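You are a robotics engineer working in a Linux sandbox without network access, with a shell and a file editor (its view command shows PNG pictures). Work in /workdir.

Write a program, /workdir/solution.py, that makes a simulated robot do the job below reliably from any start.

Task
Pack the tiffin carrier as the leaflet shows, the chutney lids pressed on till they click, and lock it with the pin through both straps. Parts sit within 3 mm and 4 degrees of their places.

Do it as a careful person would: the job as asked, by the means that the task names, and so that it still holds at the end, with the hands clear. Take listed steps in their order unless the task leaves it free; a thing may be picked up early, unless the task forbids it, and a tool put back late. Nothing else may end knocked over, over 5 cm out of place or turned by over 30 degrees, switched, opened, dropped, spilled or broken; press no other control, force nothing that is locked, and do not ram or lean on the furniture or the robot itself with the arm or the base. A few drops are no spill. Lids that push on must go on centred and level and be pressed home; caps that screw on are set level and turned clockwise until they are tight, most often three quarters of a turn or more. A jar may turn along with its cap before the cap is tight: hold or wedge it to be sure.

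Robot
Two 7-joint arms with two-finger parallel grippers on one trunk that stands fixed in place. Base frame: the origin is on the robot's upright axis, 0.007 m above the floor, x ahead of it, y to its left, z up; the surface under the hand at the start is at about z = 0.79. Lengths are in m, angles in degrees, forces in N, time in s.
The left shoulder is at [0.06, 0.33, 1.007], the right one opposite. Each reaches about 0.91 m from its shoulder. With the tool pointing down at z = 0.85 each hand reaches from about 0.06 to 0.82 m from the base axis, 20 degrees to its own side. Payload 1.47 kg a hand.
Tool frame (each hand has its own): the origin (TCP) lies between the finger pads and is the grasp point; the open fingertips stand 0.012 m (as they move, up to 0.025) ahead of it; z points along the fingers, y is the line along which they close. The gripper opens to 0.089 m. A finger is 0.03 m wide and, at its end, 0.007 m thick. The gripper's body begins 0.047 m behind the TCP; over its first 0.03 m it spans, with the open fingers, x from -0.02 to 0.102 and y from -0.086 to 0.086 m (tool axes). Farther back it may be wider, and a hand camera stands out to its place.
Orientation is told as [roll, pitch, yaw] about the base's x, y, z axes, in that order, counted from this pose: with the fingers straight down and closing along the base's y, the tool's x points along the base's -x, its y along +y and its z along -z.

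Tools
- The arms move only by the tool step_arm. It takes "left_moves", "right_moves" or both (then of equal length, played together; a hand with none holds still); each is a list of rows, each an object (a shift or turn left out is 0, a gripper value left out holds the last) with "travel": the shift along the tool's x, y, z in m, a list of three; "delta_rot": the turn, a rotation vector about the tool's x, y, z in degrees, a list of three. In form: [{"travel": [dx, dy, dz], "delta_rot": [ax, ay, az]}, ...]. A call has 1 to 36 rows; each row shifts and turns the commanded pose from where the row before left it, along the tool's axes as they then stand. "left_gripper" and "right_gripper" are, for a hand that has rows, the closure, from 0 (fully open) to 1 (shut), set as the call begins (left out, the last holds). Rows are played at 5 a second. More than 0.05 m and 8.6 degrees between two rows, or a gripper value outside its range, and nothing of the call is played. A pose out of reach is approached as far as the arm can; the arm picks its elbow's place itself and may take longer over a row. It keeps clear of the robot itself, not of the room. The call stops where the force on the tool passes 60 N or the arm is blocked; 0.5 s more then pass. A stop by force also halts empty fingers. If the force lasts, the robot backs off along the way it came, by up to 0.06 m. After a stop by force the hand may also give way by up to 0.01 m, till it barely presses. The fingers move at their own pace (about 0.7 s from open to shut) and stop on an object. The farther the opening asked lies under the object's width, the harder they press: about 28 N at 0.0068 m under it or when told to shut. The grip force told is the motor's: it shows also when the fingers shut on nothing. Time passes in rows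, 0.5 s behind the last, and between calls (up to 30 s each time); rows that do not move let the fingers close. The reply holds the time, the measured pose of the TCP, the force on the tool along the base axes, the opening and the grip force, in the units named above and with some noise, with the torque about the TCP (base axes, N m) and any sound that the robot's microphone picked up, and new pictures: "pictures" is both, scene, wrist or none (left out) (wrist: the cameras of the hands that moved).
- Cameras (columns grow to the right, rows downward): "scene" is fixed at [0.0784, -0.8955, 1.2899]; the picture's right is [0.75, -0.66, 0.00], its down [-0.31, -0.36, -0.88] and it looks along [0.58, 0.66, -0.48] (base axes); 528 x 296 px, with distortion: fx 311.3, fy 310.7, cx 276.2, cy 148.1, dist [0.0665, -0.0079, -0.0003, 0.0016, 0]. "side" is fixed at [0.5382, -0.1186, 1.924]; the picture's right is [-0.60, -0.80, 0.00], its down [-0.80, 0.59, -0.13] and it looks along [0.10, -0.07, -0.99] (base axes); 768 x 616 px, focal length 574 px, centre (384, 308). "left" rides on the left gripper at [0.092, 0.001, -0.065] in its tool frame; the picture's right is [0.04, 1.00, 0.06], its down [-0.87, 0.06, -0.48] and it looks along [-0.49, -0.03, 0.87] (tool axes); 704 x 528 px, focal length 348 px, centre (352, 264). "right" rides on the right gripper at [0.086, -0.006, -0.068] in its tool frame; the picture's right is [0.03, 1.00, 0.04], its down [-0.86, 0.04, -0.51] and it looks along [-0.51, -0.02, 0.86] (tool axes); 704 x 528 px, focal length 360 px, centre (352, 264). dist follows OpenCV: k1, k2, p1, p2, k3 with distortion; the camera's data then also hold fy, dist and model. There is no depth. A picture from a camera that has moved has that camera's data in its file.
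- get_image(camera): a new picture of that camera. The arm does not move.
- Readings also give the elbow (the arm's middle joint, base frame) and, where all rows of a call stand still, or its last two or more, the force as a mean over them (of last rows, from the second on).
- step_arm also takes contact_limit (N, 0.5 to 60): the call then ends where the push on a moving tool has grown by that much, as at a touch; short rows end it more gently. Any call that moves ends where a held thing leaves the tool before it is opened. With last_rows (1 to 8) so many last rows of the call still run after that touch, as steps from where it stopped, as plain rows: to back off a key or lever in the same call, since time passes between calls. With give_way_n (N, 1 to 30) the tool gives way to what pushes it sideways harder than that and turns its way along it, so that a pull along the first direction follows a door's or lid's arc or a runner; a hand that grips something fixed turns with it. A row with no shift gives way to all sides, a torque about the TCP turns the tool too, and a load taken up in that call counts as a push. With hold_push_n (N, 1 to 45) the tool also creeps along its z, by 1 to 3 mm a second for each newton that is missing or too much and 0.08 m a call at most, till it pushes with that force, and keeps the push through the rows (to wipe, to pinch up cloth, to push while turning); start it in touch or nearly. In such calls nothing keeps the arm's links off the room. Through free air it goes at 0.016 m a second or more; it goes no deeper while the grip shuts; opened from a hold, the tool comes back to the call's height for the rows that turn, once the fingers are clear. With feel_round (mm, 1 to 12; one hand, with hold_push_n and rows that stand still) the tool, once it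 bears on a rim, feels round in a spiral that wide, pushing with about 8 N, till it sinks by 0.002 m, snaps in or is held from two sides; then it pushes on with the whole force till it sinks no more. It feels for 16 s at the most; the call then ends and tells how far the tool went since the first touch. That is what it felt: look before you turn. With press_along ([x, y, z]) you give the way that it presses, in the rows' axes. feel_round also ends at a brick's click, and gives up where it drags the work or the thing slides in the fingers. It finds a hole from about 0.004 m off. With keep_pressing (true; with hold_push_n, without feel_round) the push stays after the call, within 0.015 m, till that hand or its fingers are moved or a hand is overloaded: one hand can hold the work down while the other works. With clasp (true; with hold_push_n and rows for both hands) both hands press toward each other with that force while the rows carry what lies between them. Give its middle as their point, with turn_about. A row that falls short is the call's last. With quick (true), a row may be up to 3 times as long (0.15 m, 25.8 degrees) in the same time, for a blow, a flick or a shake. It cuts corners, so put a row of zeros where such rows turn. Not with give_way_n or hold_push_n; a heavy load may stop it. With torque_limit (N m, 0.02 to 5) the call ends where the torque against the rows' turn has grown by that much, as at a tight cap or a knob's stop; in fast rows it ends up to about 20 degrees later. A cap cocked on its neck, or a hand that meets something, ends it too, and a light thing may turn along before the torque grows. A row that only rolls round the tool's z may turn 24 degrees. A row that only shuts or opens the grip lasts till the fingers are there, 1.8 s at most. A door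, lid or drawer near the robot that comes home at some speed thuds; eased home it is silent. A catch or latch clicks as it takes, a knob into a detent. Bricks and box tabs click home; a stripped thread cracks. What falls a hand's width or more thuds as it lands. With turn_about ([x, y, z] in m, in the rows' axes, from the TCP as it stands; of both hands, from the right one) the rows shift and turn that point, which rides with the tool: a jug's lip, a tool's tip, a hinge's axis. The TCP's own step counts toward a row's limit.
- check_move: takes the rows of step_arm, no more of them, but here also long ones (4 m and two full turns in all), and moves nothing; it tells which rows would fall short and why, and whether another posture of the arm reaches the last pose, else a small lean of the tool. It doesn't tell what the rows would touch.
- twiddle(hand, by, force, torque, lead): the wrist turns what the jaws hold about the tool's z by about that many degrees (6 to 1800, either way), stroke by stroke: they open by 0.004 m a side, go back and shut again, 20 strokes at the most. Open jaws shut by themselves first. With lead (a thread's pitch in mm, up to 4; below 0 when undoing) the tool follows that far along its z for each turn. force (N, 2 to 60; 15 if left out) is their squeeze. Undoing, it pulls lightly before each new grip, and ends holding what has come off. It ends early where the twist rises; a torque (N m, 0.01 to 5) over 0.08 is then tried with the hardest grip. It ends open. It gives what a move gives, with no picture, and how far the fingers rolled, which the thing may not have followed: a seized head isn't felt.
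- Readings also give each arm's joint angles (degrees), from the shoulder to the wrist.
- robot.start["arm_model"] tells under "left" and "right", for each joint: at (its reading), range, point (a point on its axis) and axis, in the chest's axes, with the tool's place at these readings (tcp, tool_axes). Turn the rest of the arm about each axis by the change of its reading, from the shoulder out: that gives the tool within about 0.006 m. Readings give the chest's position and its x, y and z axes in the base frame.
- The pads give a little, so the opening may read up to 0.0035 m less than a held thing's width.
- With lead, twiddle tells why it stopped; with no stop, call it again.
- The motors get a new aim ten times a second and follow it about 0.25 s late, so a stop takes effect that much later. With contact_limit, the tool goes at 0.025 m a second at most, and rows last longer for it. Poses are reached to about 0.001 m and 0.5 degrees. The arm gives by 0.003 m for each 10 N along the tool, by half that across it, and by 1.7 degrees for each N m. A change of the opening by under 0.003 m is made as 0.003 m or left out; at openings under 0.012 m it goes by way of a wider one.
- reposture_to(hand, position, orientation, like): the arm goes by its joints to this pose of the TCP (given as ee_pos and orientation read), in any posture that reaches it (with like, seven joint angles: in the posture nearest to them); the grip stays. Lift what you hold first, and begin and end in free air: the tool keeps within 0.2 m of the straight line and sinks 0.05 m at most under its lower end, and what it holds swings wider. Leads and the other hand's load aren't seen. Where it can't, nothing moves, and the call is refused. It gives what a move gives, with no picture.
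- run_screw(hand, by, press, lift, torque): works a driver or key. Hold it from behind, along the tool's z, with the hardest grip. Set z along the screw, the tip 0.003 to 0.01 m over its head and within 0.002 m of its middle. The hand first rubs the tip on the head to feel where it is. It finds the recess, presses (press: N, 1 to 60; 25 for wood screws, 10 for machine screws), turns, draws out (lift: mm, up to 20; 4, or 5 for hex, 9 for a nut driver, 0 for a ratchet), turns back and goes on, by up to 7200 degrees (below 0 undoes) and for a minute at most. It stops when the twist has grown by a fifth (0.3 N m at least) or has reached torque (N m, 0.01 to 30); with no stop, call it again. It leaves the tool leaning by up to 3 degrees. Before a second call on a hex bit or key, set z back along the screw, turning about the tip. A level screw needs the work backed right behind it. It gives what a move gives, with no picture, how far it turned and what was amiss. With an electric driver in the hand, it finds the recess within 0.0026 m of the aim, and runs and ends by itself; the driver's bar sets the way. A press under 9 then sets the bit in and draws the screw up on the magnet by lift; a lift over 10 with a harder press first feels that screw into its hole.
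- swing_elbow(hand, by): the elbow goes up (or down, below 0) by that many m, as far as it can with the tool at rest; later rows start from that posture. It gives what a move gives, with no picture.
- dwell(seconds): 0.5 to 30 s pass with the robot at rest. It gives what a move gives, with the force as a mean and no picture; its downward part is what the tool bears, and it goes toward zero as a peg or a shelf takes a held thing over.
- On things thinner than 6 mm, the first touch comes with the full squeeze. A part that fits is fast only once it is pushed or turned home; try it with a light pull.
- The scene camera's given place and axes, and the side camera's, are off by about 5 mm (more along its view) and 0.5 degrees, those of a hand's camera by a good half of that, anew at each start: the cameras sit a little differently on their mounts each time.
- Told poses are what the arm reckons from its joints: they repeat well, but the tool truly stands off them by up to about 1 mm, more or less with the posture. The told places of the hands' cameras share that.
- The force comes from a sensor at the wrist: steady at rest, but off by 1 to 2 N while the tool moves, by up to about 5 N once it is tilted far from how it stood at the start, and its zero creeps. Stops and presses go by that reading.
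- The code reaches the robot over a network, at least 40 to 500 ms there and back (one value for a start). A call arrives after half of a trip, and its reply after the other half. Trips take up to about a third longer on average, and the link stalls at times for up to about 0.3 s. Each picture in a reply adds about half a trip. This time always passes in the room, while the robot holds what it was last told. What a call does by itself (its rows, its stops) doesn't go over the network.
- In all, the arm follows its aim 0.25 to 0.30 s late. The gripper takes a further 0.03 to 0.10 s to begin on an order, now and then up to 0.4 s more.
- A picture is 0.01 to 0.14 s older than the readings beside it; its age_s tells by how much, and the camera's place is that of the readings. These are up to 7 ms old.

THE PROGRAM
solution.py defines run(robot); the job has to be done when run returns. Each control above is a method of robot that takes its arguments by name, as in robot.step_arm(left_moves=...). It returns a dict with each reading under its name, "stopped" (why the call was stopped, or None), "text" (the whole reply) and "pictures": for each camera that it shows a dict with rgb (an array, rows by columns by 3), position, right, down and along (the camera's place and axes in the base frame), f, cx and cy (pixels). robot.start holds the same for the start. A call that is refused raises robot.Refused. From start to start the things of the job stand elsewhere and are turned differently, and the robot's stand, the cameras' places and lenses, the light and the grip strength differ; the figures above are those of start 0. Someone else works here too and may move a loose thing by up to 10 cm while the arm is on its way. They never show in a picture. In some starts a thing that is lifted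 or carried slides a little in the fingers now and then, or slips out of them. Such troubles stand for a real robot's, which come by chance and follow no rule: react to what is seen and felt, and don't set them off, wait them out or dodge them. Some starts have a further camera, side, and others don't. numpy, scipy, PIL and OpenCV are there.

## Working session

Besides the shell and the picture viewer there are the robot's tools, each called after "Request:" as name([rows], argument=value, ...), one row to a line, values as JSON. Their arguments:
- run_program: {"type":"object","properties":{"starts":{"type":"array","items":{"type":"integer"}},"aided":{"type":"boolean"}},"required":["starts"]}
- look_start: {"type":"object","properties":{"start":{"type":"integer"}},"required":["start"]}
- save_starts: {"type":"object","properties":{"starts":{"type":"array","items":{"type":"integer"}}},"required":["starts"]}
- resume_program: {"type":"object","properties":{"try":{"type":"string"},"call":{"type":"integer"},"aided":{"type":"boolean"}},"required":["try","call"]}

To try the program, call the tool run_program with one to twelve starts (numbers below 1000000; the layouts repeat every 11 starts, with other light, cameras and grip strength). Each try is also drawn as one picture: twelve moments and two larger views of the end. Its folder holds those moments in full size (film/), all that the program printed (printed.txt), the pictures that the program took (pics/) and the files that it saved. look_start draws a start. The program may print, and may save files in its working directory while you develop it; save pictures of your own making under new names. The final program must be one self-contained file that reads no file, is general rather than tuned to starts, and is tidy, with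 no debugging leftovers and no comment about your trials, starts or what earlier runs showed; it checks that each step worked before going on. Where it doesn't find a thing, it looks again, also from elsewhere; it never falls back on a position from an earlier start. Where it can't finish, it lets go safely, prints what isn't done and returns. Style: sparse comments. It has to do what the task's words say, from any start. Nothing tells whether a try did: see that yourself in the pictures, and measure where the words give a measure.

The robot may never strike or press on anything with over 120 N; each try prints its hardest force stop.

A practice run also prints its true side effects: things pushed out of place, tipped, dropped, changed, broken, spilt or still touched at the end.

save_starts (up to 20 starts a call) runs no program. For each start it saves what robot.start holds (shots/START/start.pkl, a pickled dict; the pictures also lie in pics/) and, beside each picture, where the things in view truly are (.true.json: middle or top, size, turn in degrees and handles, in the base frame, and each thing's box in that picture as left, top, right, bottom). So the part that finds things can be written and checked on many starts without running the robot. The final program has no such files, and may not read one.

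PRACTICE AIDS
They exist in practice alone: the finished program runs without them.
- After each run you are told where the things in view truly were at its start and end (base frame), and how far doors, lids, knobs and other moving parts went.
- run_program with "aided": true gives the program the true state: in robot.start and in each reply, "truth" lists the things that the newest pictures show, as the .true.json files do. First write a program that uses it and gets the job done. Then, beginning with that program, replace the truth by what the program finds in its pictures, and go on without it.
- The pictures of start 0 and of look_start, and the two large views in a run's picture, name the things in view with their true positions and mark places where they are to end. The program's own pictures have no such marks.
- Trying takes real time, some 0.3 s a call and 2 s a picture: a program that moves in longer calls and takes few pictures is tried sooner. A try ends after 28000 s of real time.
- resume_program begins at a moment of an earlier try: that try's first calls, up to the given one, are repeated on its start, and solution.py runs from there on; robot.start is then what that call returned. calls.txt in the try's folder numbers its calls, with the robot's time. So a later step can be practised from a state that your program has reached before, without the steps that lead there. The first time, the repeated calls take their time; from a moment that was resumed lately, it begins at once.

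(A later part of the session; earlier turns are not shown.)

```bash
cd /workdir && cat src/h_job.py
```

```text
class Packer(Hands):
    """The leaflet's steps. Each may be begun again after a snag and goes on from what is packed."""

    def __init__(self, robot):
        super().__init__(robot)
        self.frame, self.slots, self.closed = None, {}, set()

    def packed(self, *kinds):
        return sorted((t for t in self.scene.things if t.packed and (t.kind in kinds or not kinds)), key=lambda t: t.p[2])

    def unpack(self, thing):
        thing.packed = False
        self.slots = {place: other for place, other in self.slots.items() if other is not thing}

    def spare(self, name):
        """The parts of this name that have no place yet; first any that fell into the carrier."""
        found = [t for t in self.scene.things if t.name == name and t not in self.slots.values()]
        if not found:
            raise Snag('no %s is to be seen' % name)
        return [t for t in found if t.packed] or found

    def missing(self, things):
        return PARTS - collections.Counter(t.name for t in {*things, *self.slots.values()})

    def look_round(self, attempt):
        """Finds the carrier and all the loose parts, from other places at each attempt."""
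        views = self.sweep(0.04 * (attempt % 3))
        if not self.calibrated:
            self.learn_cameras(views)
        if self.frame and len(self.packed()) == 1:
            self.frame.packed, self.frame = False, None
        if self.frame:
            self.find_carrier(views)
        known = [t for t in self.packed() if t is self.frame or t in self.slots.values()]
        self.scene.take_stock(views, self.missing(known), known)
        if self.frame:
            self.look_into()
            for name in self.missing(self.scene.things).elements():
                self.scene.things += self.search(name, views)
                self.scene.map_obstacles(views)

    def search(self, name, views):
        """Looks closely for a small thing that is not on the bare table: in the carrier, and on the other things."""
        top, size = self.top(), self.scene.scale
        if name == 'pin' and top.kind == 'lid':
            pin = Thing('pin', top.p, size)
            return [pin] * self.sight_pin(pin, 40)
        if not name.endswith(SMALL):
            return []
        glimpsed = self.scene.spot_askew(views, name, self.scene.z, Grid(2 * MM, high=(0.92, 0.95)))[:3]
        for spot in [top] * (top.kind == 'tin') + glimpsed + [t for t in self.scene.all('tin') if not t.packed]:
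            arm = min(self.arms, key=lambda a: norm(a.shoulder - spot.p))
            self.withdraw(self.other(arm))
            closer = [self.view_of(arm, spot.outline_points(), unit(0.3 * heading(a) - UP), 0.19 * size) for a in (0, 120, 240)]
            floor = top.p[2] if spot is top else self.scene.z
            for thing in self.scene.spot_askew(closer, name, floor, Grid(1.5 * MM, spot.p[:2] - 0.11, spot.p[:2] + 0.11)):
                thing.packed = bool(top.footprint_distance(thing.p) < 0)
                return [thing]
        return []

    def top(self):
        return self.packed('frame', 'tin', 'lid')[-1]

    def carrier_points(self):
        top = self.top()
        radius, height = PROFILE[top.kind][0]
        straps = [[x * STRAP_OUT, y * STRAP_HALF, z] for x in (-1, 1) for y in (-1, 1) for z in (HOLE_HEIGHT, STRAP_TOP)]
        return np.r_[top.world(heading(np.arange(0, 360, 20)) * radius + UP * height), self.frame.world(straps)]

    def shift_carrier(self, shift, yaw=0.0):
        centre, spin = self.frame.p, turn(UP * yaw)
        for thing in self.packed():
            thing.p, thing.R = centre + shift + spin @ (thing.p - centre), spin @ thing.R

    def resight(self, thing, view):
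        """A packed part seen from a new posture shows how the whole carrier lies for that posture."""
        before = thing.p
        super().resight(thing, view)
        if thing.packed and norm(thing.p - before) < 3 * MM:
            shift, thing.p = thing.p - before, before
            self.shift_carrier(shift)

    def find_carrier(self, views):
        top, frame = self.top(), copy.copy(self.frame)
        found = [t for t in self.scene.spot(views, top.kind, height=frame.local(top.p)[2]) if norm(t.p - top.p) < 0.15]
        if not found:
            raise Snag('the carrier is not to be seen')
        self.shift_carrier(found[0].p - top.p)
        frame.p = self.frame.p
        frame.spin(views, frame.yaw + np.arange(-60, 61, 2.0))
        self.shift_carrier(0, wrap(frame.yaw - self.frame.yaw))

    def locate_carrier(self, view, most=0.015):
        top = copy.copy(self.top())
        if not self.refit(top, view) or norm(top.p - self.top().p) > most:
            raise Snag('the carrier is not where it was')
        self.shift_carrier(top.p - self.top().p)
        self.top().R = top.R

    def look_down(self, arm, also=np.zeros((0, 3)), beside=None):
        """Measures the carrier from straight above, where its straps stand out against the table."""
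        if not beside:
            self.withdraw(self.other(arm))
        view = self.view_of(arm, np.r_[self.carrier_points(), also], -UP, 0.19 * self.scene.scale, beside)
        self.locate_carrier(view)
        twins = [copy.copy(self.frame) for _ in range(13)]
        for twin, yaw in zip(twins, np.linspace(-9, 9, 13)):
            twin.p, twin.R = self.top().p * FLAT + UP * twin.p[2], turn(UP * yaw) @ twin.R
            twin.seek([view], 3)
            twin.fit([view], 2, (4, 4, 0), (0, 0, 4))
        twin = max(twins, key=lambda t: t.contrast([view])[0] - (norm((t.p - self.top().p) * FLAT) / (7 * MM)) ** 2)
        if twin.contrast([view])[0] < 0.3:
            raise Snag('the carrier has turned')
        self.frame.p, self.frame.R = twin.p, twin.R
        return view

    def look_into(self):
        """Takes note of where the things in the open tin lie now."""
        view = self.look_down(self.nearest_arm())
        for thing in self.packed(*SMALL):
            if thing.p[2] > self.top().p[2]:
                thing.sight(view)

    def place_at(self, point, yaw=0):
        """Tells a place in the carrier as that was last seen; places in a tin share its play in the frame."""
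        def place():
            tins = [t for t in self.packed('tin') if 2 < point[2] - self.frame.local(t.p)[2] < 30]
            play = sum((t.p - self.frame.p) * FLAT for t in tins)
            return self.frame.world(point) + play / 2, self.frame.R @ turn(UP * yaw)
        return place

    def take_for(self, things, place, rise, lift=0.012):
        """Picks one of the things up so that it can go to the place; returns the arm and the load's goal."""
        arms = self.arms[1:] if things[0].kind == 'pin' else self.arms
        for relay in (not things[0].packed, False):
            for thing in sorted(things, key=lambda t: norm(t.p - self.frame.p)):
                goals = alike(thing.kind, *place())
                plan = self.planner.choose(arms, thing, goals, rise)
                if plan:
                    # Between the straps, a tin or the lid cannot be swung round.
                    nearest = max(goals, key=lambda pose: np.trace(pose[1].T @ plan[2][1]))
                    axes = place()[1].T @ (nearest if thing.packed and thing.kind in ('tin', 'lid') else plan[3])[1]
                    return self.pick(thing, plan, lift), lambda: (place()[0], place()[1] @ axes)
            if not relay:
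                self.ease_out(things[0], place()[:1] if things[0] in self.slots.values() else ())
                raise Snag('the %s was hemmed in' % things[0].kind)
            self.set_aside(things[0], self.frame.p)

    def fetch(self, things, place, rise):
        """Brings one of the things to hover `rise` above its place."""
        arm, goal = self.take_for(things, place, rise)
        self.unpack(arm.load)
        axes = [arm.putting(*goal())[1]]
        self.travel(arm, *self.planner.viewpoint(arm, self.carrier_points(), axes, -UP, 0.14 * self.scene.scale))
        self.locate_carrier(self.check_load(arm), 0.006 if self.frame.filled else 0.015)
        self.travel(arm, *arm.putting(*goal(), rise))
        self.check_load(arm)
        arm.go(*arm.putting(*goal(), rise))
        return arm, goal

    def seat(self, arm, goal):
        """Lowers a tin or the lid into its seat, edging away from whatever holds it up, and centres it."""
        p, R = goal()
        aside = play = ([t for t in self.packed('frame', 'tin') if t is not arm.load][-1].p - p) * FLAT / 2
        for _ in range(7):
            arm.play([], rest=2)
            force, moment = arm.force, arm.moment
            if self.lower(arm, p + aside, R) > 2 * MM:
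                arm.shift(-UP * 5 * MM, rest=2, pressing=True)
                contact = arm.p + np.cross(UP, arm.moment - moment) / max((arm.force - force)[2], 1)
                aside = aside + unit((arm.load.p - contact) * FLAT) * 1.1 * MM
                arm.shift(UP * 5 * MM)
            if arm.p[2] - arm.putting(p, R)[0][2] <= 2 * MM:
                arm.shift(-play)
                return
            arm.shift(UP * 4 * MM)
            self.check_load(arm)
            arm.go(*arm.putting(p + aside, R, arm.load.p[2] - p[2]))
        raise Snag('the %s does not go home' % arm.load.kind)

    def leave(self, arm, goal):
        """Lets go of a part that is now packed."""
        thing, pose = arm.load, goal()
        self.let_go(arm)
        (thing.p, thing.R), thing.packed = pose, True
        if thing.kind in ('tin', 'lid'):
            self.frame.filled = self.frame.local(thing.p)[2] + PROFILE[thing.kind][0][1]
        if thing.kind in ('cap', 'idli'):
            thing.cue = 'any'
        return thing

    def nearest_arm(self):
        return min(self.arms, key=lambda a: norm(a.p - self.frame.p))

    def in_place(self, thing, place, within):
        """Looks whether a packed part sits level and within so many mm of its place."""
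        arm = self.nearest_arm()
        view = self.look_down(arm)
        if thing.kind in ('tin', 'lid'):
            twin = copy.copy(thing)
            slant = self.view_of(arm, self.carrier_points(), unit(-UP - unit(arm.R[:, 0] * FLAT)), 0.19 * self.scene.scale)
            twin.fit([view, slant], 3, (6, 6, 6), (8, 8, 0))
            if norm(swing(UP, twin.R[:, 2])) > {'tin': 1.7, 'lid': 2.5}[thing.kind]:
                return False
        elif not thing.sight(view):
            self.unpack(thing)
            raise Snag('the %s is not in the carrier' % thing.name)
        askew = thing.kind == 'lid' and abs(wrap(thing.yaw - self.frame.yaw - 90, 180)) > within
        return not askew and norm((thing.p - place()[0]) * FLAT) < within * MM

    def pack(self, name, point, rise=55, within=1.4):
        """Puts a part in its place and corrects it till it is seen to sit there."""
        place = self.place_at(point, 90 * (name == 'lid'))
        for attempt in range(5):
            thing = self.slots.get(tuple(point))
            if not thing:
                arm, goal = self.fetch(self.spare(name), place, rise * self.scene.scale * MM)
            elif self.in_place(thing, place, min(within + 0.25 * attempt, 2.6)):
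                return
            else:
                arm, goal = self.take_for([thing], place, 0.008, 0.006)
                if name != 'lid' and norm(turn_of(goal()[1] @ thing.R.T)) > 16:
                    self.travel(arm, *arm.putting(*goal(), 0.008))
            if name in ('tin', 'lid'):
                self.seat(arm, goal)
            else:
                self.set_down(arm, *goal())
            self.slots[tuple(point)] = self.leave(arm, goal)
        raise Snag('the %s does not stay in its place' % name)

    def pack_idlis(self):
        # Tall straps leave the hand little room at the two front places, so there these are filled first.
        order = -1 if STRAP_TOP * self.scene.scale > 128 else 1
        points = [place + UP * (TIN_FEET[0] + TIN_FLOOR) for place in IDLI_PLACES[::order]]
        for point in points:
            self.pack('idli', point, within=1.9 if tuple(point) in self.slots else 1.4)
        for point in points[:2]:
            self.pack('idli', point, within=1.9)

    def bring_frame(self):
        """Stands the frame where both hands reach it, its straps left and right."""
        if self.frame:
            return
        frame = self.spare('frame')[0]
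        site, yaw, in_the_way = self.planner.work_site(self.arms, frame)
        if norm(site - frame.p) > 0.03 or abs(wrap(yaw - frame.yaw)) > 10:
            for thing in in_the_way:
                self.set_aside(thing, site)
            if not self.move(frame, [(site, turn(UP * yaw))]):
                raise Snag('the frame cannot be got at')
        self.frame, frame.packed = frame, True

    @staticmethod
    def press(arm):
        """Presses straight down till something clicks in, making up for how the arm gives, and eases off the same way."""
        p, R, way, arm.heard = arm.p, arm.R, [arm.aim], ''
        step = -(UP + 0.2 * heading(arm.azimuth(p, R))) * 3 * MM
        while not (arm.clicked and arm.p[2] < p[2] - 0.9 * MM) and arm.force[2] < HARDEST_PRESS and norm(arm.p - p) < 6 * MM:
            drift = (p - arm.p + 0.15 * MM * arm.force) * FLAT
            way.append((arm.aim[0] + step + drift, R @ arm.R.T @ arm.aim[1]))
            if arm.play(way[-1:], pressing=True):
                return
        arm.play(way[::-1], pressing=True)

    def set_cap(self, pot):
        """Lays a cap on a pot so that its skirt goes over the rim; one that nowhere sinks on is upside down."""
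        mm = self.scene.scale * MM
        arm, goal = self.fetch(self.spare('cap'), lambda: (pot.p + UP * CAP_FOOT * mm, self.frame.R), 0.075)
        pot.fit([arm.view], 3, (8, 8, 0))
        for aside in (0 * X, X, -X, Y, -Y, 2 * X, -2 * X):
            p, R = goal()
            if self.lower(arm, p + arm.R @ aside * FLAT * 1.1 * MM, R) < 4.3 * mm:
                return self.leave(arm, goal)
            arm.shift(UP * 4 * MM)
            self.check_load(arm)
        self.turn_over(arm, self.frame.p)
        raise Snag('the cap did not go on the %s' % pot.name)

    def press_cap(self, cap, pot):
        """Presses the middle of a cap, if it is seen to sit centred, with the shut fingertips; tells whether it is home."""
        arm = self.nearest_arm()
        if not cap.sight(self.look_down(arm)) or norm((cap.p - pot.p) * FLAT) > 5 * MM:
            return False
        p = cap.world(UP * CAP_TOP) + UP * tip_length(0)
        axes = [hand_axes(bearing(p - arm.shoulder) + side) for side in (-90, 90)]
        self.travel(arm, p + UP * 0.015, max(axes, key=lambda R: self.planner.gap(p, R, 0, [cap])), 0)
        arm.go(p - UP * 6 * MM, step=2 * MM, contact_limit=2.5)
        self.press(arm)
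        home = arm.clicked or abs(arm.p[2] - p[2]) < 1.3 * MM
        arm.shift(UP * 0.04)
        return home

    def cap_pot(self, name):
        foot = POT_PLACES[name] + UP * (TIN_FEET[1] + TIN_FLOOR)
        point = foot + UP * CAP_FOOT
        if name not in self.closed:
            if tuple(point) not in self.slots:
                for cap in [t for t in self.spare('cap') if t.cue == 'any']:
                    self.set_aside(cap, self.frame.p)
                    cap.packed, cap.cue = False, 'solid'
                self.pack(name, foot, within=1.9)
                self.slots[tuple(point)] = self.set_cap(self.slots[tuple(foot)])
            cap, pot = self.slots[tuple(point)], self.slots[tuple(foot)]
            if not self.press_cap(cap, pot) and not self.press_cap(cap, pot):
                self.unpack(cap)
                raise Snag('the cap of the %s does not click' % name)
            # From here on the cap stands for the closed pot.
            self.scene.things.remove(pot)
            self.closed.add(name)
        self.pack('cap', point, within=1.5)

    def check_upper_tin(self):
        self.pack('tin', UP * TIN_FEET[1], within=1.9)
        for name in POT_PLACES:
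            self.cap_pot(name)

    def pin_place(self, out=0.0, sag=HOLE_PLAY):
        return self.frame.world([STRAP_OUT + PIN_GAP + PIN_HEAD + out, 0, HOLE_HEIGHT - sag]), self.frame.R

    def pin_out(self, pin):
        return self.frame.local(pin.p)[0] - (STRAP_OUT + PIN_GAP + PIN_HEAD)

    def watch_pin(self, arm):
        """Measures how the pin stands to the straps, with the free hand's camera till the other is over the carrier."""
        pin, watcher = arm.load, self.other(arm)
        if self.pin_out(pin) < 40:
            self.locate_carrier(self.check_load(arm))
            return
        shaft = pin.world([X * x for x in np.linspace(-PIN_TIP, -90, 8)])
        above = self.look_down(watcher, shaft, arm)
        if self.pin_out(pin) > 125:
            aslant = self.view_of(watcher, shaft, self.frame.R @ unit(np.array([0.6, 1, -0.9])), 0.2 * self.scene.scale, arm)
            if pin.fit([above, aslant], 8, (3, 2, 2), (0, 6, 1), (pin.p, pin.R)) < 0.3:
                raise Snag('the pin is not to be seen in the hand')
            arm.take(pin)
        self.withdraw(watcher)

    def slide(self, arm, out, aside=0 * X, slant=0 * X):
        """Moves the pin along the line of the holes, in short stretches, till it is `out` mm from home or meets something."""
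        start = self.pin_out(arm.load)
        for k, stop in enumerate(np.linspace(start, out, 2 + int(abs(out - start) / 23))):
            p, R = self.pin_place(stop, 0)
            if arm.go(*arm.putting(p + R @ aside, R @ turn(slant)), step=4 * MM, contact_limit=2 if k and out < start else 8):
                return

    def thread(self, arm):
        """Slides the pin through the straps by stages, giving way where it rubs and feeling round where its tip meets one."""
        slants, goal = collections.deque([0 * Y, 0 * Y, Y, -Y, UP, -UP]), math.inf
        free, aside = arm.force, np.zeros(3)
        for _ in range(16):
            rub = (arm.force - free) @ self.frame.R * [0, 1, 1]
            self.watch_pin(arm)
            out = self.pin_out(arm.load)
            if abs(out) < 1.2:
                return
            if norm(rub) > 1:
                aside = np.clip(aside + unit(rub) * 0.8 * MM, -2.5 * MM, 2.5 * MM)
            elif out > goal + 3:
                self.slide(arm, out + 9, aside, slants[0])
                slants.rotate(-1)
            goal = next((stage for stage in PIN_STAGES if stage < out - 3), 0)
            self.slide(arm, goal, aside, slants[0])
        raise Snag('the pin does not go through')

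    def sight_pin(self, pin, farthest):
        """Looks for the pin in the straps, up to so many mm from home; tells whether it is there."""
        ends = [self.pin_place(out)[0] for out in (-PIN_TIP - 6, farthest + PIN_HEAD)]
        view, found = self.look_down(self.nearest_arm(), np.array(ends * 6)), []
        for out, yaw in itertools.product(np.arange(-4, farthest + 12, 4), (0, -1.2, 1.2)):
            twin = copy.copy(pin)
            twin.p, twin.R, twin.packed = self.pin_place(out)[0], turn(UP * yaw) @ self.frame.R, True
            found.append((twin.fit([view], 3, (8, 8, 0), (0, 0, 4)), twin))
        share, twin = max(found, key=lambda f: f[0])
        pin.p, pin.R, pin.packed = twin.p, twin.R, share > 0.45
        return pin.packed

    def lock(self):
        pin = self.spare('pin')[0]
        if not pin.packed:
            arm, _ = self.take_for([pin], self.pin_place, 0)
            self.travel(arm, *arm.putting(*self.pin_place(PIN_CLEAR, 0)))
            try:
                self.thread(arm)
            except Snag:
                self.slide(arm, PIN_CLEAR + 10)
                raise
            self.leave(arm, self.pin_place)
        for attempt in range(4):
            if not self.sight_pin(pin, self.pin_out(pin)):
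                raise Snag('the pin is not in the carrier')
            miss = self.pin_out(pin) * pin.scale * MM
            if abs(miss) < (1.4 + 0.3 * attempt) * MM:
                return
            arm, _ = self.take_for([pin], self.pin_place, 0, 0)
            if miss > 6 * MM:
                self.thread(arm)
            else:
                arm.shift(-miss * self.frame.R[:, 0], step=2 * MM, contact_limit=4)
            self.leave(arm, self.pin_place)
        raise Snag('the pin does not stay in its place')

    def steps(self):
        yield 'the frame', self.bring_frame
        yield 'the lower tin', functools.partial(self.pack, 'tin', UP * TIN_FEET[0], 118, 1.6)
        yield 'the idlis', self.pack_idlis
        yield 'the upper tin', functools.partial(self.pack, 'tin', UP * TIN_FEET[1], 79, 1.6)
        for name, point in POT_PLACES.items():
            yield 'the ' + name, functools.partial(self.pack, name, point + UP * (TIN_FEET[1] + TIN_FLOOR))
        for name in POT_PLACES:
            yield 'the lid of the ' + name, functools.partial(self.cap_pot, name)
        yield 'the check of the pots', self.check_upper_tin
        yield 'the lid', functools.partial(self.pack, 'lid', UP * LID_FOOT, 38, 1.6)
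        yield 'the pin', self.lock


def run(robot):
    job = Packer(robot)
    to_do = collections.deque(job.steps())
    # A fit that has nothing to go on raises ValueError.
    trouble = Snag, robot.Refused, ValueError
    for attempt in range(MOST_SNAGS):
        try:
            job.free_hands()
            job.look_round(attempt)
            job.bring_frame()
            while to_do:
                to_do[0][1]()
                to_do.popleft()
            break
        except trouble as snag:
            print('Snag:', snag)
    try:
        job.free_hands()
    except trouble as snag:
        print('The hands could not be taken clear:', snag)
    print('Not done: ' + ', '.join(name for name, _ in to_do) if to_do else 'The carrier is packed and locked.')
```

```bash
cd /workdir && cat src/g_hands.py src/e_scene.py
```

```text
# Where the leaflet puts things, in mm at scale 1: x runs to the right-hand strap, y away from the reader.
TIN_FEET, TIN_FLOOR, LID_FOOT, CAP_FOOT = (4.5, 44.6), 3.6, 85.0, 17.1
IDLI_PLACES = [heading(a) * 28 for a in (90, 210, 330)]
POT_PLACES = {'red pot': Y * 26.5, 'green pot': -Y * 26.5}
# The gap behind the pin's head; how far out the pin is before the first strap, in it, before the second and in that.
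PIN_GAP, PIN_CLEAR, PIN_STAGES = 3.7, 153, (131, 22, 7)
HARDEST_PRESS = 51
MOST_SNAGS = 16
FREE_HEIGHT, MOST_WOUND = 1.14, 70
PARTS = collections.Counter({'frame': 1, 'tin': 2, 'lid': 1, 'dish': 1, 'red pot': 1, 'green pot': 1, 'cap': 2, 'pin': 1, 'idli': 3})
SMALL = 'idli', 'pot', 'cap'
# How a load may shift (mm) and turn (degrees): along the pads, across them and upward. Pots and the pin mirror too much for that.
PLAY = {'tin': ((2, 0.15, 2), (1, 0.5, 0.1)), 'frame': ((4, 1, 8), (3, 6, 2)), 'lid': ((2, 0.7, 8), (5, 5, 0.5)),
        'cap': ((0.3, 0.15, 2), (0, 0.2, 0)), 'idli': ((0.3, 0.15, 2), (0, 0.2, 0))}
SURVEY = ((0.44, 0.52, 1.22, 0, 46), (0.66, 0.38, 1.2, 0, 24), (0.62, 0.06, 1.2, -15, 27), (0.45, 0.16, 1.22, -10, 46))


class Hands:
    """Looking, picking up and putting down."""

    def __init__(self, robot):
        readings = dict(robot.start)
        self.arms = [Arm(robot, readings, name) for name in ('left', 'right')]
        self.scene = Scene()
        self.planner = Planner(self.scene)
        self.calibrated = False

    def other(self, arm):
        return self.arms[arm is self.arms[0]]

    @staticmethod
    def rest_pose(arm):
        return np.array([0.40, 0.46 * arm.side, 1.22]), hand_axes(15 * arm.side, 20)

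    def travel(self, arm, p, R, width=None):
        for _ in range(2):
            if self.scene.things:
                stopped = arm.play(self.planner.route(arm, p, R, arm.width if width is None else width), width)
            else:
                stopped = arm.go(p, R, width=width)
            if stopped:
                raise Snag('the %s arm was stopped: %s' % (arm.name, stopped))
            if norm(arm.p - p) < 0.012:
                return
        raise Snag('the %s arm does not reach' % arm.name)

    def withdraw(self, arm):
        """Takes an arm to its rest pose; from high up it can go by its joints, should one of them be at its end."""
        p, R = self.rest_pose(arm)
        try:
            if norm(arm.p - p) > 0.02:
                self.travel(arm, p, R)
        except Snag:
            if arm.p[2] < FREE_HEIGHT:
                raise
        if arm.wound > 12 or norm(arm.p - p) > 0.02:
            arm.unwind(p, R)

    def approach(self, arm, p, R, width=None):
        """Takes an empty hand to a pose, anew from its rest pose if the shoulder winds up on the way."""
        self.travel(arm, p, R, width)
        if arm.wound > MOST_WOUND:
            self.withdraw(arm)
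            self.travel(arm, p, R, width)

    def get_ready(self):
        for arm in self.arms:
            arm.play([(arm.p * FLAT + UP * max(FREE_HEIGHT, arm.p[2]), arm.R)])
        for arm in sorted(self.arms, key=lambda a: -a.side * a.p[1]):
            arm.unwind(*self.rest_pose(arm))

    def sweep(self, offset=0.0):
        """Pictures of the whole table from both hands."""
        views = []
        for arm in self.arms:
            self.withdraw(self.other(arm))
            for x, y, z, facing, lean in SURVEY:
                R = hand_axes(facing * arm.side, lean)
                self.travel(arm, arm.within_reach(np.array([x - offset, (y + offset) * arm.side, z]), R), R, 0.014)
                views.append(arm.look())
            arm.lens.learn_table(views[-len(SURVEY):])
        return views

    def learn_cameras(self, views):
        """Finds how the cameras truly sit, by looking at the rims from all sides."""
        rings = carrier_rings(views)
        self.scene.gauge(rings)
        self.scene.take_stock(views, PARTS, [])
        closer = []
        for arm in self.arms[::-1]:
            self.withdraw(self.other(arm))
            ring = min(rings, key=lambda r: norm(r.p - arm.shoulder))
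            rim = ring.world(heading(np.arange(0, 360, 15)) * 59)
            for facing, lean in ((-130, -5), (-45, 30), (50, 0), (135, 25)):
                axes = [hand_axes(bearing(ring.p - arm.shoulder) + facing, lean - less) for less in (0, 15, 30)]
                self.travel(arm, *self.planner.viewpoint(arm, rim, axes, axes[0] @ unit(UP - 0.4 * X), 0.27), OPEN)
                closer.append(arm.look())
        calibrate(views + closer, rings)
        self.scene.gauge(rings)
        for arm in self.arms:
            arm.aim = arm.p, arm.R
        self.calibrated = True

    def view_of(self, arm, points, direction=-UP, distance=0.22, beside=None):
        """Moves the arm's camera to where it sees the points, keeping off the arm `beside`, and looks."""
        toward = bearing(points.mean(0) - arm.shoulder)
        axes = [arm.R] + [hand_axes(toward + a, lean) for a in range(-150, 151, 30) for lean in (-20, 0, 15, 30, 45)]
        self.approach(arm, *self.planner.viewpoint(arm, points, axes, direction, distance, beside))
        view = arm.look()
        for box in finger_boxes(beside.width) + HAND_BOXES if beside else []:
            view.paint(view.clear, corners(box) @ beside.R.T + beside.p, 0, 4)
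        return view

    @staticmethod
    def refit(thing, view):
        """Corrects the place of a thing that should be about where it was last seen."""
        found = []
        for span in (3, 14):
            twin = copy.copy(thing)
            twin.seek([view], span)
            share = twin.fit([view], 3, twist=(0, 0, 10 * (thing.kind in BOXES)))
            if 0.15 < share < 0.5:
                # Where the table is not behind it, its outline is an edge all the same.
                twin.cue = 'any'
                share = min(twin.fit([view], 1.2, (1, 1, 0)) - 0.1, 0.5)
            found.append((share, twin))
        share, twin = max(found, key=lambda f: f[0])
        if share >= 0.5:
            thing.p, thing.R = twin.p, twin.R
        return share >= 0.5

    def resight(self, thing, view):
        if not self.refit(thing, view):
            raise Snag('the %s is not where it was' % thing.kind)

    def pick(self, thing, plan, lift=0.012):
        arm, grasp, (_, axes), _ = plan
        axes = thing.R.T @ axes
        opening = grasp.width + SPARE[thing.kind][thing.packed] * MM
        self.withdraw(self.other(arm))

        def pose(rise=0.0):
            return thing.p + thing.R @ axes @ grasp.p + UP * rise, thing.R @ axes @ grasp.R

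        rise = 0.11 if thing.kind in ('tin', 'lid') else 0.08
        p, R = pose(rise)
        self.approach(arm, arm.within_reach(p - R[:, 1] * R[2, 1] * rise, R), R, opening)
        self.resight(thing, arm.look())
        self.travel(arm, *pose(min(thing.hull[:, 2].max(), 0.035) + 0.01))
        if copy.copy(thing).fit([arm.look()], 2, (3, 3, 0)) < 0.25:
            raise Snag('the %s is not where it was' % thing.kind)
        if thing.kind == 'pin':
            self.refit(thing, arm.view)
        if arm.go(*pose(), contact_limit=3) and arm.p[2] > pose()[0][2] + 2.5 * MM:
            raise Snag('the fingers met something at the %s' % thing.kind)
        if thing.kind == 'idli':
            arm.grip(grasp.width - 3 * MM)
            if arm.squeeze < 2:
                arm.grip(grasp.width + 2 * MM)
                arm.grip(grasp.width - 4 * MM)
            held = arm.squeeze > 0.8
        else:
            arm.grip(grasp.width - 6 * MM if thing.kind == 'pot' else 0)
            held = arm.squeeze > 5 and -min(4 * MM, 0.6 * grasp.width) < arm.width - grasp.width < 3 * MM
        if not held:
            arm.grip(opening)
            raise Snag('the fingers missed the %s' % thing.kind)
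        thing.p, thing.R = thing.p + arm.R[:, 1] * (arm.R[:, 1] @ (arm.p - pose()[0])), thing.R @ axes
        arm.take(thing)
        arm.shift(UP * lift)
        return arm

    @staticmethod
    def check_load(arm):
        """Looks at how the load sits in the fingers; returns the view, with the load masked."""
        view, load = arm.look(), arm.load
        across = unit(arm.R[:, 1] * FLAT)
        about = arm.p + arm.R[:, 2] * 0.018, np.transpose([np.cross(across, UP), across, UP])
        found = [(0.4, load)]
        for k in range(4 * (load.kind in PLAY)):
            twin = copy.copy(load)
            twin.p, twin.cue = load.p - UP * 3 * k * MM, 'any'
            found.append((twin.fit([view], 3, *PLAY[load.kind], about) - 0.03 * min(k, 2), twin))
        best = max(found, key=lambda f: f[0])[1]
        if best is load and load.kind == 'cap':
            raise Snag('the cap is not to be seen between the fingertips')
        load.p, load.R = best.p, best.R
        arm.take(load)
        view.hide(load)
        return view

    @staticmethod
    def lower(arm, p, R):
        """Lets the load down to a pose till it bears; returns how far above that it stopped."""
        kind = arm.load.kind
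        limit = 4 if kind in ('tin', 'lid', 'frame') else 2.5
        p, R = arm.putting(p, R)
        near = p + UP * {'cap': 11, 'idli': 4, 'pot': 4}.get(kind, 8) * arm.load.scale * MM
        if arm.p[2] < near[2] + 2 * MM or not arm.go(near, R, contact_limit=limit):
            arm.go(near, R)
            arm.go(p - UP * (0.5 if kind == 'idli' else 7) * MM, R, step=2 * MM, contact_limit=limit)
        return arm.p[2] - p[2]

    @staticmethod
    def let_go(arm):
        load, arm.load = arm.load, None
        arm.grip(grasps_of(load)[0].width + SPARE[load.kind][1] * MM)
        arm.go(arm.within_reach(arm.p + UP * 0.045, arm.R), step=0.015)

    def set_down(self, arm, p, R):
        """Lowers the load onto a flat place; one that lands early may have slid in the fingers."""
        for _ in range(3):
            if self.lower(arm, p, R) < {'cap': 9, 'pot': 15, 'pin': 15}.get(arm.load.kind, 3) * MM:
                return
            self.check_load(arm)
            if arm.load.outline_points()[:, 2].min() - p[2] < 4 * MM:
                return
            arm.shift(UP * 8 * MM)
        raise Snag('something is under the %s' % arm.load.kind)

    def put_down(self, arm, pose):
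        thing = arm.load
        self.travel(arm, *arm.putting(*pose, 0.03))
        self.check_load(arm)
        self.set_down(arm, *pose)
        self.let_go(arm)
        thing.p, thing.R = pose

    def move(self, thing, poses):
        """Takes a thing to one of these poses, if a hand can."""
        plan = self.planner.choose(self.arms, thing, poses, 0.03)
        if plan:
            self.put_down(self.pick(thing, plan), plan[3])
        return bool(plan)

    def set_aside(self, thing, avoid):
        """Puts a thing where it is out of the way and easy to take; food stays in its dish."""
        dishes = [dish for dish in self.scene.all('dish') if dish.footprint_distance(thing.p) < 0]
        if dishes:
            poses = alike(thing.kind, dishes[0].p * FLAT + UP * thing.p[2], thing.R)
        else:
            poses = self.planner.free_poses(self.arms, thing, avoid)
        if self.move(thing, poses):
            return
        if thing.kind == 'pin':
            self.draw_pin(thing, self.planner.ways_out(self.arms[1], thing))
        else:
            self.ease_out(thing)
        raise Snag('the %s was hard to get at' % thing.kind)

    def draw_pin(self, pin, ways):
        """Draws a pin whose head cannot be got at over the table, by its shaft."""
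        plan = self.planner.pinch(self.arms, pin, ways)
        if not plan:
            raise Snag('the pin cannot be got at')
        arm, p, R, way = plan
        on_pin = pin.local(p)
        self.withdraw(self.other(arm))
        self.approach(arm, p + UP * 0.03, R, ASTRIDE)
        self.resight(pin, arm.look())
        arm.go(pin.world(on_pin), contact_limit=3)
        arm.grip(0)
        if arm.width > 2 * MM:
            arm.play([(arm.p + step, R) for step in (UP * 3 * MM, UP * 3 * MM + way, UP * MM + way)], contact_limit=6)
        arm.grip(ASTRIDE)
        arm.shift(UP * 0.03)

    def ease_out(self, thing, goals=()):
        """Draws a small thing to a goal, or else away from what hems it in, with the fingertips resting lightly on its top."""
        if thing.kind not in SMALL:
            raise Snag('the %s cannot be got at' % thing.kind)
        (_, radius, top), angles = RINGS[thing.kind][-1], np.arange(0, 360, 15)
        rim = thing.world(heading(angles) * radius + UP * top)
        ways = [(goal - thing.p) * FLAT for goal in goals] or heading(angles) * 10 * thing.scale * MM
        way = max(ways, key=lambda w: self.scene.clearance(rim + w, [thing]).min())
        width = grasps_of(thing)[0].width - 9 * MM if thing.kind == 'pot' else 0
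        p = rim.mean(0) + unit(way) * 5 * MM + UP * tip_length(width)
        options = [(min(arm.slack(p, R), self.planner.gap(p, R, width, [thing])) - abs(arm.twist(p, R)) / 40 * MM, arm, R)
                   for arm in self.arms for R in map(hand_axes, angles) if abs(arm.twist(p, R)) < 158]
        room, arm, R = max(options, key=lambda o: o[0])
        if room < -4 * MM:
            raise Snag('the %s cannot be got at' % thing.kind)
        self.withdraw(self.other(arm))
        self.approach(arm, p + UP * 8 * MM, R, width)
        if not arm.go(p - UP * 6 * MM, step=0.6 * MM, contact_limit=1.5):
            raise Snag('the %s is not where it was' % thing.kind)
        arm.shift(way, step=MM, hold_push_n=3)
        arm.shift(UP * 0.04)
        thing.p = thing.p + way

    def turn_over(self, giver, avoid):
        """Passes a cap to the other hand, fingertips to fingertips, which lays it on the table the other way up."""
        cap, taker = giver.load, self.other(giver)
        grasp, (come, leave), across = grasps_of(cap)[0], SPARE['cap'], Y * giver.side
        axes = hand_axes(-90 * giver.side, 90) @ giver.hold[1]
        self.travel(giver, *giver.putting(X * 0.56 + UP * (self.scene.z + 0.28), turn(swing(axes[:, 2], across)) @ axes))
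        R = hand_axes(0, 0, 90 * giver.side)
        pose = cap.world(UP * CAP_TOP), R @ grasp.R.T
        p = pose[0] + pose[1] @ grasp.p
        self.scene.things.remove(cap)
        self.travel(taker, p - 0.06 * across, R, grasp.width + come * MM)
        taker.go(p, contact_limit=3)
        taker.grip(0)
        if taker.width < grasp.width - 4 * MM or norm(taker.p - p) > 4 * MM:
            taker.grip(grasp.width + come * MM)
            taker.shift(-0.1 * across)
            raise Snag('the other hand missed the cap')
        giver.load, (cap.p, cap.R) = None, pose
        taker.take(cap)
        taker.origin = giver.origin
        giver.grip(grasp.width + come * MM)
        giver.shift(0.1 * across)
        self.withdraw(giver)
        place = self.planner.best_pose(taker, cap, grasp, self.planner.free_poses([taker], cap, avoid), leave, 0.03)[1]
        if not place:
            raise Snag('there is no room for the cap')
        self.put_down(taker, place)

    def free_hands(self):
        """Puts back what the hands still hold and takes them clear of the table."""
        if not self.scene.things:
            self.get_ready()
            return
        for arm in sorted(self.arms, key=lambda a: a.holding):
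            load = arm.load
            with contextlib.suppress(Snag):
                if arm.holding and not load.packed:
                    self.put_down(arm, arm.origin)
            if arm.holding:
                arm.go(arm.p * FLAT + UP * self.scene.z, contact_limit=3)
            if arm.load:
                self.let_go(arm)
            if load and load.packed:
                load.p, load.R = arm.origin
            arm.go(arm.within_reach(arm.p * FLAT + UP * max(arm.p[2], self.scene.z + 0.2), arm.R))
            self.withdraw(arm)


def carrier_rings(views):
    """The rims of the tins, lid and frame, known by having one size and lying on two levels."""
    rings = [Thing('ring', centre, radius / (59 * MM)) for centre, radius, _ in
             rings_in(views, np.arange(42, 104, 2.0) * MM, 0.78)]
    rings = max(([b for b in rings if abs(b.scale / a.scale - 1) < 0.05 and abs(b.p[2] - a.p[2]) < 0.075]
                 for a in rings), key=len, default=[])
    if len(rings) < 2:
        raise Snag('the tins are not to be seen')
    calibrate(views, rings)
    return rings


class Scene:
    """The table, the parts on it and whatever else stands in the way."""

    def __init__(self):
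        self.z, self.scale, self.middle, self.things = None, None, None, []
        self.grid = Grid(0.01)
        self.inland, self.room = np.zeros(self.grid.xy.shape[:2]), None

    def gauge(self, rings):
        """Takes the table's height and the parts' size from the rims."""
        def explained(rim):
            drops = [(rim.p[2] - r.p[2]) / (rim.scale * MM) for r in rings]
            high = [(r, PROFILE['tin'][0][1]) for r, d in zip(rings, drops) if abs(d) < 6]
            low = [(r, 6.1) for r, d in zip(rings, drops) if abs(d - 38.2) < 7]
            return [m for m in high + low if abs(m[0].scale / rim.scale - 1) < 0.025] if low else []

        rims = max(map(explained, rings), key=len)
        if not rims:
            raise Snag('the tins are not to be seen')
        self.scale = np.mean([r.scale for r, _ in rims]) * 59 / 59.38
        self.z = np.mean([r.p[2] - h * self.scale * MM for r, h in rims])
        self.middle = np.min([norm(self.grid.xy - r.p[:2]) for r, _ in rims], 0) < 0.2

    def all(self, kind):
        return [t for t in self.things if t.kind == kind]

    def spot(self, views, kind, cue='solid', height=0.0):
        """Things of a round kind that stand `height` above the table, best first."""
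        radius, top = max(PROFILE[kind])
        mm = self.scale * MM
        # The foot of a bottle matches half the outline of a small white thing.
        least, found = {'idli': 0.72, 'cap': 0.62}.get(kind, 0.5) if cue == 'solid' else 0.5, []
        for centre, _, _ in disc_peaks(views, cue, [radius * mm], self.z + (height + top) * mm, Grid(2 * MM), 0.3)[:8]:
            thing = Thing(kind, centre - UP * top * mm, self.scale, cue=cue)
            if kind in ('lid', 'frame') and thing.spin(views, np.arange(-180, 0, 2.0)) < 0.45:
                continue
            share = thing.fit(views, 4, twist=(0, 0, 10 * (kind in BOXES)))
            if share > least:
                found.append((share + thing.contrast(views)[0], thing))
        return [thing for _, thing in sorted(found, key=lambda f: -f[0])]

    def spot_askew(self, views, name, floor, grid):
        """Small things that may lie askew on others, a little above the height `floor`, best first."""
        kind, cue = (name.split()[::-1] + ['any'])[:2]
        (radius, top), mm, found, best = max(PROFILE[kind]), self.scale * MM, [], []
        for height in range(0, 49, 8):
            for centre, _, _ in disc_peaks(views, cue, [radius * mm], floor + (height + top) * mm, grid, 0.15)[:12]:
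                for tilt in (0, 40):
                    thing = Thing(kind, centre - UP * top * mm, self.scale, cue=cue)
                    found.append((thing.fit(views, 4, (10, 10, 10), (tilt, tilt, 0)) - tilt / 600, thing))
        for share, thing in sorted(found, key=lambda f: -f[0]):
            colours = np.concatenate([sample(v.rgb, v.project(thing.world([UP * top]))) for v in views])
            pale = np.sum(colours.min(1) > 0.6 * colours.max(1)) > 1
            if share > 0.58 and (pale or kind == 'pot') and all(norm(thing.p - t.p) > 30 * mm for t in best):
                best.append(thing)
        return [thing for thing in best if self.grid.read(self.inland, thing.p) > -0.04
                and all(norm(thing.p - t.p) > (9 if t.kind == kind else 20) * mm for t in self.all('idli') + self.all('cap'))]

    def spot_pin(self, views):
        grid, z = Grid(2 * MM), self.z + 6 * self.scale * MM
        dark, seen = 0.0, 0.0
        for view in views:
            uv = view.project(grid.points(z))
            dark, seen = dark + sample(view.lens.dark(view.rgb) * view.clear, uv), seen + sample(view.clear, uv)
        dark /= np.maximum(seen, 1)
        blob = cv2.GaussianBlur(dark, (0, 0), 3 * self.scale) - cv2.GaussianBlur(dark, (0, 0), 9 * self.scale)
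        blob *= self.grid.read(self.inland, grid.xy) > 0.01
        found = []
        for i, j in sorted(np.argwhere((blob > 0.15) & (blob == cv2.dilate(blob, np.ones((15, 15))))),
                           key=lambda at: -blob[tuple(at)])[:4]:
            pin = Thing('pin', np.r_[grid.xy[i, j], z], self.scale)
            near = sorted(views, key=lambda v: norm(v.eye - pin.p) - sample(v.clear, v.project(pin.p[None]))[0])[:3]
            pin.spin(near, np.arange(0, 360, 1.5))
            pin.seek(near, 5)
            pin.R = pin.R @ turn(-Y)
            pin.fit(near, 4, twist=(0, 0, 10))
            found.append((min(pin.contrast(near, which=slice(k, k + 1))[0] for k in (0, 1)), pin))
        return [pin for match, pin in sorted(found, key=lambda f: -f[0]) if match > 0.25]

    def map_table(self, views):
        """How far each cell lies inside the table's edge."""
        bare, seen = 0.0, 0.0
        for view in views:
            uv = view.project(self.grid.points(self.z))
            lit = view.rgb[..., 2] > 0.4 * view.lens.light
            bare += sample((1 - view.lens.solid(view.rgb)) * lit * view.clear, uv)
            seen += sample(view.clear, uv)
        labels, _ = ndimage.label(ndimage.binary_opening(bare > 0.7 * np.maximum(seen, 1), iterations=2))
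        cells = np.argwhere(np.isin(labels, labels[self.middle & (labels > 0)]))
        if not len(cells):
            raise Snag('the table is not to be seen')
        top = (self.inland > 0).astype(np.uint8)
        cv2.fillConvexPoly(top, cv2.convexHull(cells[:, ::-1].astype(np.int32)), 1)
        self.inland = (ndimage.distance_transform_edt(top) - ndimage.distance_transform_edt(1 - top)) * self.grid.cell

    def map_obstacles(self, views):
        """The distance, from any point, to things on the table that are not parts of the job."""
        cells = np.array([self.grid.points(self.z + h) for h in np.arange(0, 0.275, self.grid.cell)])
        odd, plain, places = [], [], [view.project(cells) for view in views]
        for view in views:
            pixels = np.moveaxis(np.mgrid[:view.rgb.shape[0], :view.rgb.shape[1]][::-1], 0, -1)
            judged = view.clear * (self.grid.read(self.inland, view.lift(view.eye + view.ray(pixels), self.z)) > 0.021)
            mask = ((view.lens.solid(view.rgb) > 0.6) | (warmth(view.rgb) < 1.6 * view.lens.table - 0.3)) * judged
            for thing in self.things:
                view.paint(mask, thing.outline_points(), 0, 7)
            odd.append(cv2.dilate(cv2.medianBlur(mask, 3), np.ones((9, 9))))
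            plain.append(judged * (1 - odd[-1]))
        strange, bare = (sum(map(sample, masks, places)) for masks in (odd, plain))
        possible = strange + 0.5 > 3.5 * bare
        standing = np.minimum.accumulate(possible) & (strange[0] > 0.9)
        # Polished walls mirror the table, so of some things only the top is seen.
        for mask, uv in zip(odd, places):
            for u, v in np.unique(uv[standing] // 4, axis=0).astype(int) * 4:
                cv2.circle(mask, (u, v), 14, 0, -1)
        taken = standing | (possible & (sum(map(sample, odd, places)) > 1.9))
        for k in range(1, len(taken)):
            taken[k] |= taken[k - 1] & (bare[k] < 0.5)
        taken = np.pad(np.maximum.accumulate(taken[::-1])[::-1], ((0, 12), (0, 0), (0, 0)))
        taken[0, -1, -1] = True
        self.room = (ndimage.distance_transform_edt(~taken) - 1.0) * self.grid.cell

    def clearance(self, points, ignore=()):
        """From points to the nearest thing, the table left out."""
        index = np.concatenate([points[..., 2:] - self.z, points[..., :2] - self.grid.low], -1) / self.grid.cell
        gap = ndimage.map_coordinates(self.room, np.moveaxis(index, -1, 0), order=1, mode='nearest')
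        for thing in self.things:
            if thing not in ignore:
                near = norm(points - thing.p) < norm(thing.hull).max() + 0.05
                gap[near] = np.minimum(gap[near], thing.distance(points[near]))
        return gap

    def take_stock(self, views, wanted, known):
        """Finds the loose parts anew, so many of each name; `known` things are kept as they are."""
        self.things = list(known)
        self.map_table(views)
        for name, count in wanted.items():
            found = self.spot_pin(views) if name == 'pin' else self.spot(views, *name.split()[::-1])
            rims = [(t.p, max(PROFILE[t.kind])[0] * t.scale * MM) for t in self.things if t.kind != 'pin']
            found = [t for t in found if all(norm((t.p - p) * FLAT) > r for p, r in rims)]
            if name == 'idli':
                found = self.spot(views, name, 'on leaf', LEAF) + found
            self.things += [t for t in found if self.grid.read(self.inland, t.p) > -0.04][:count]
        self.map_obstacles(views)
```

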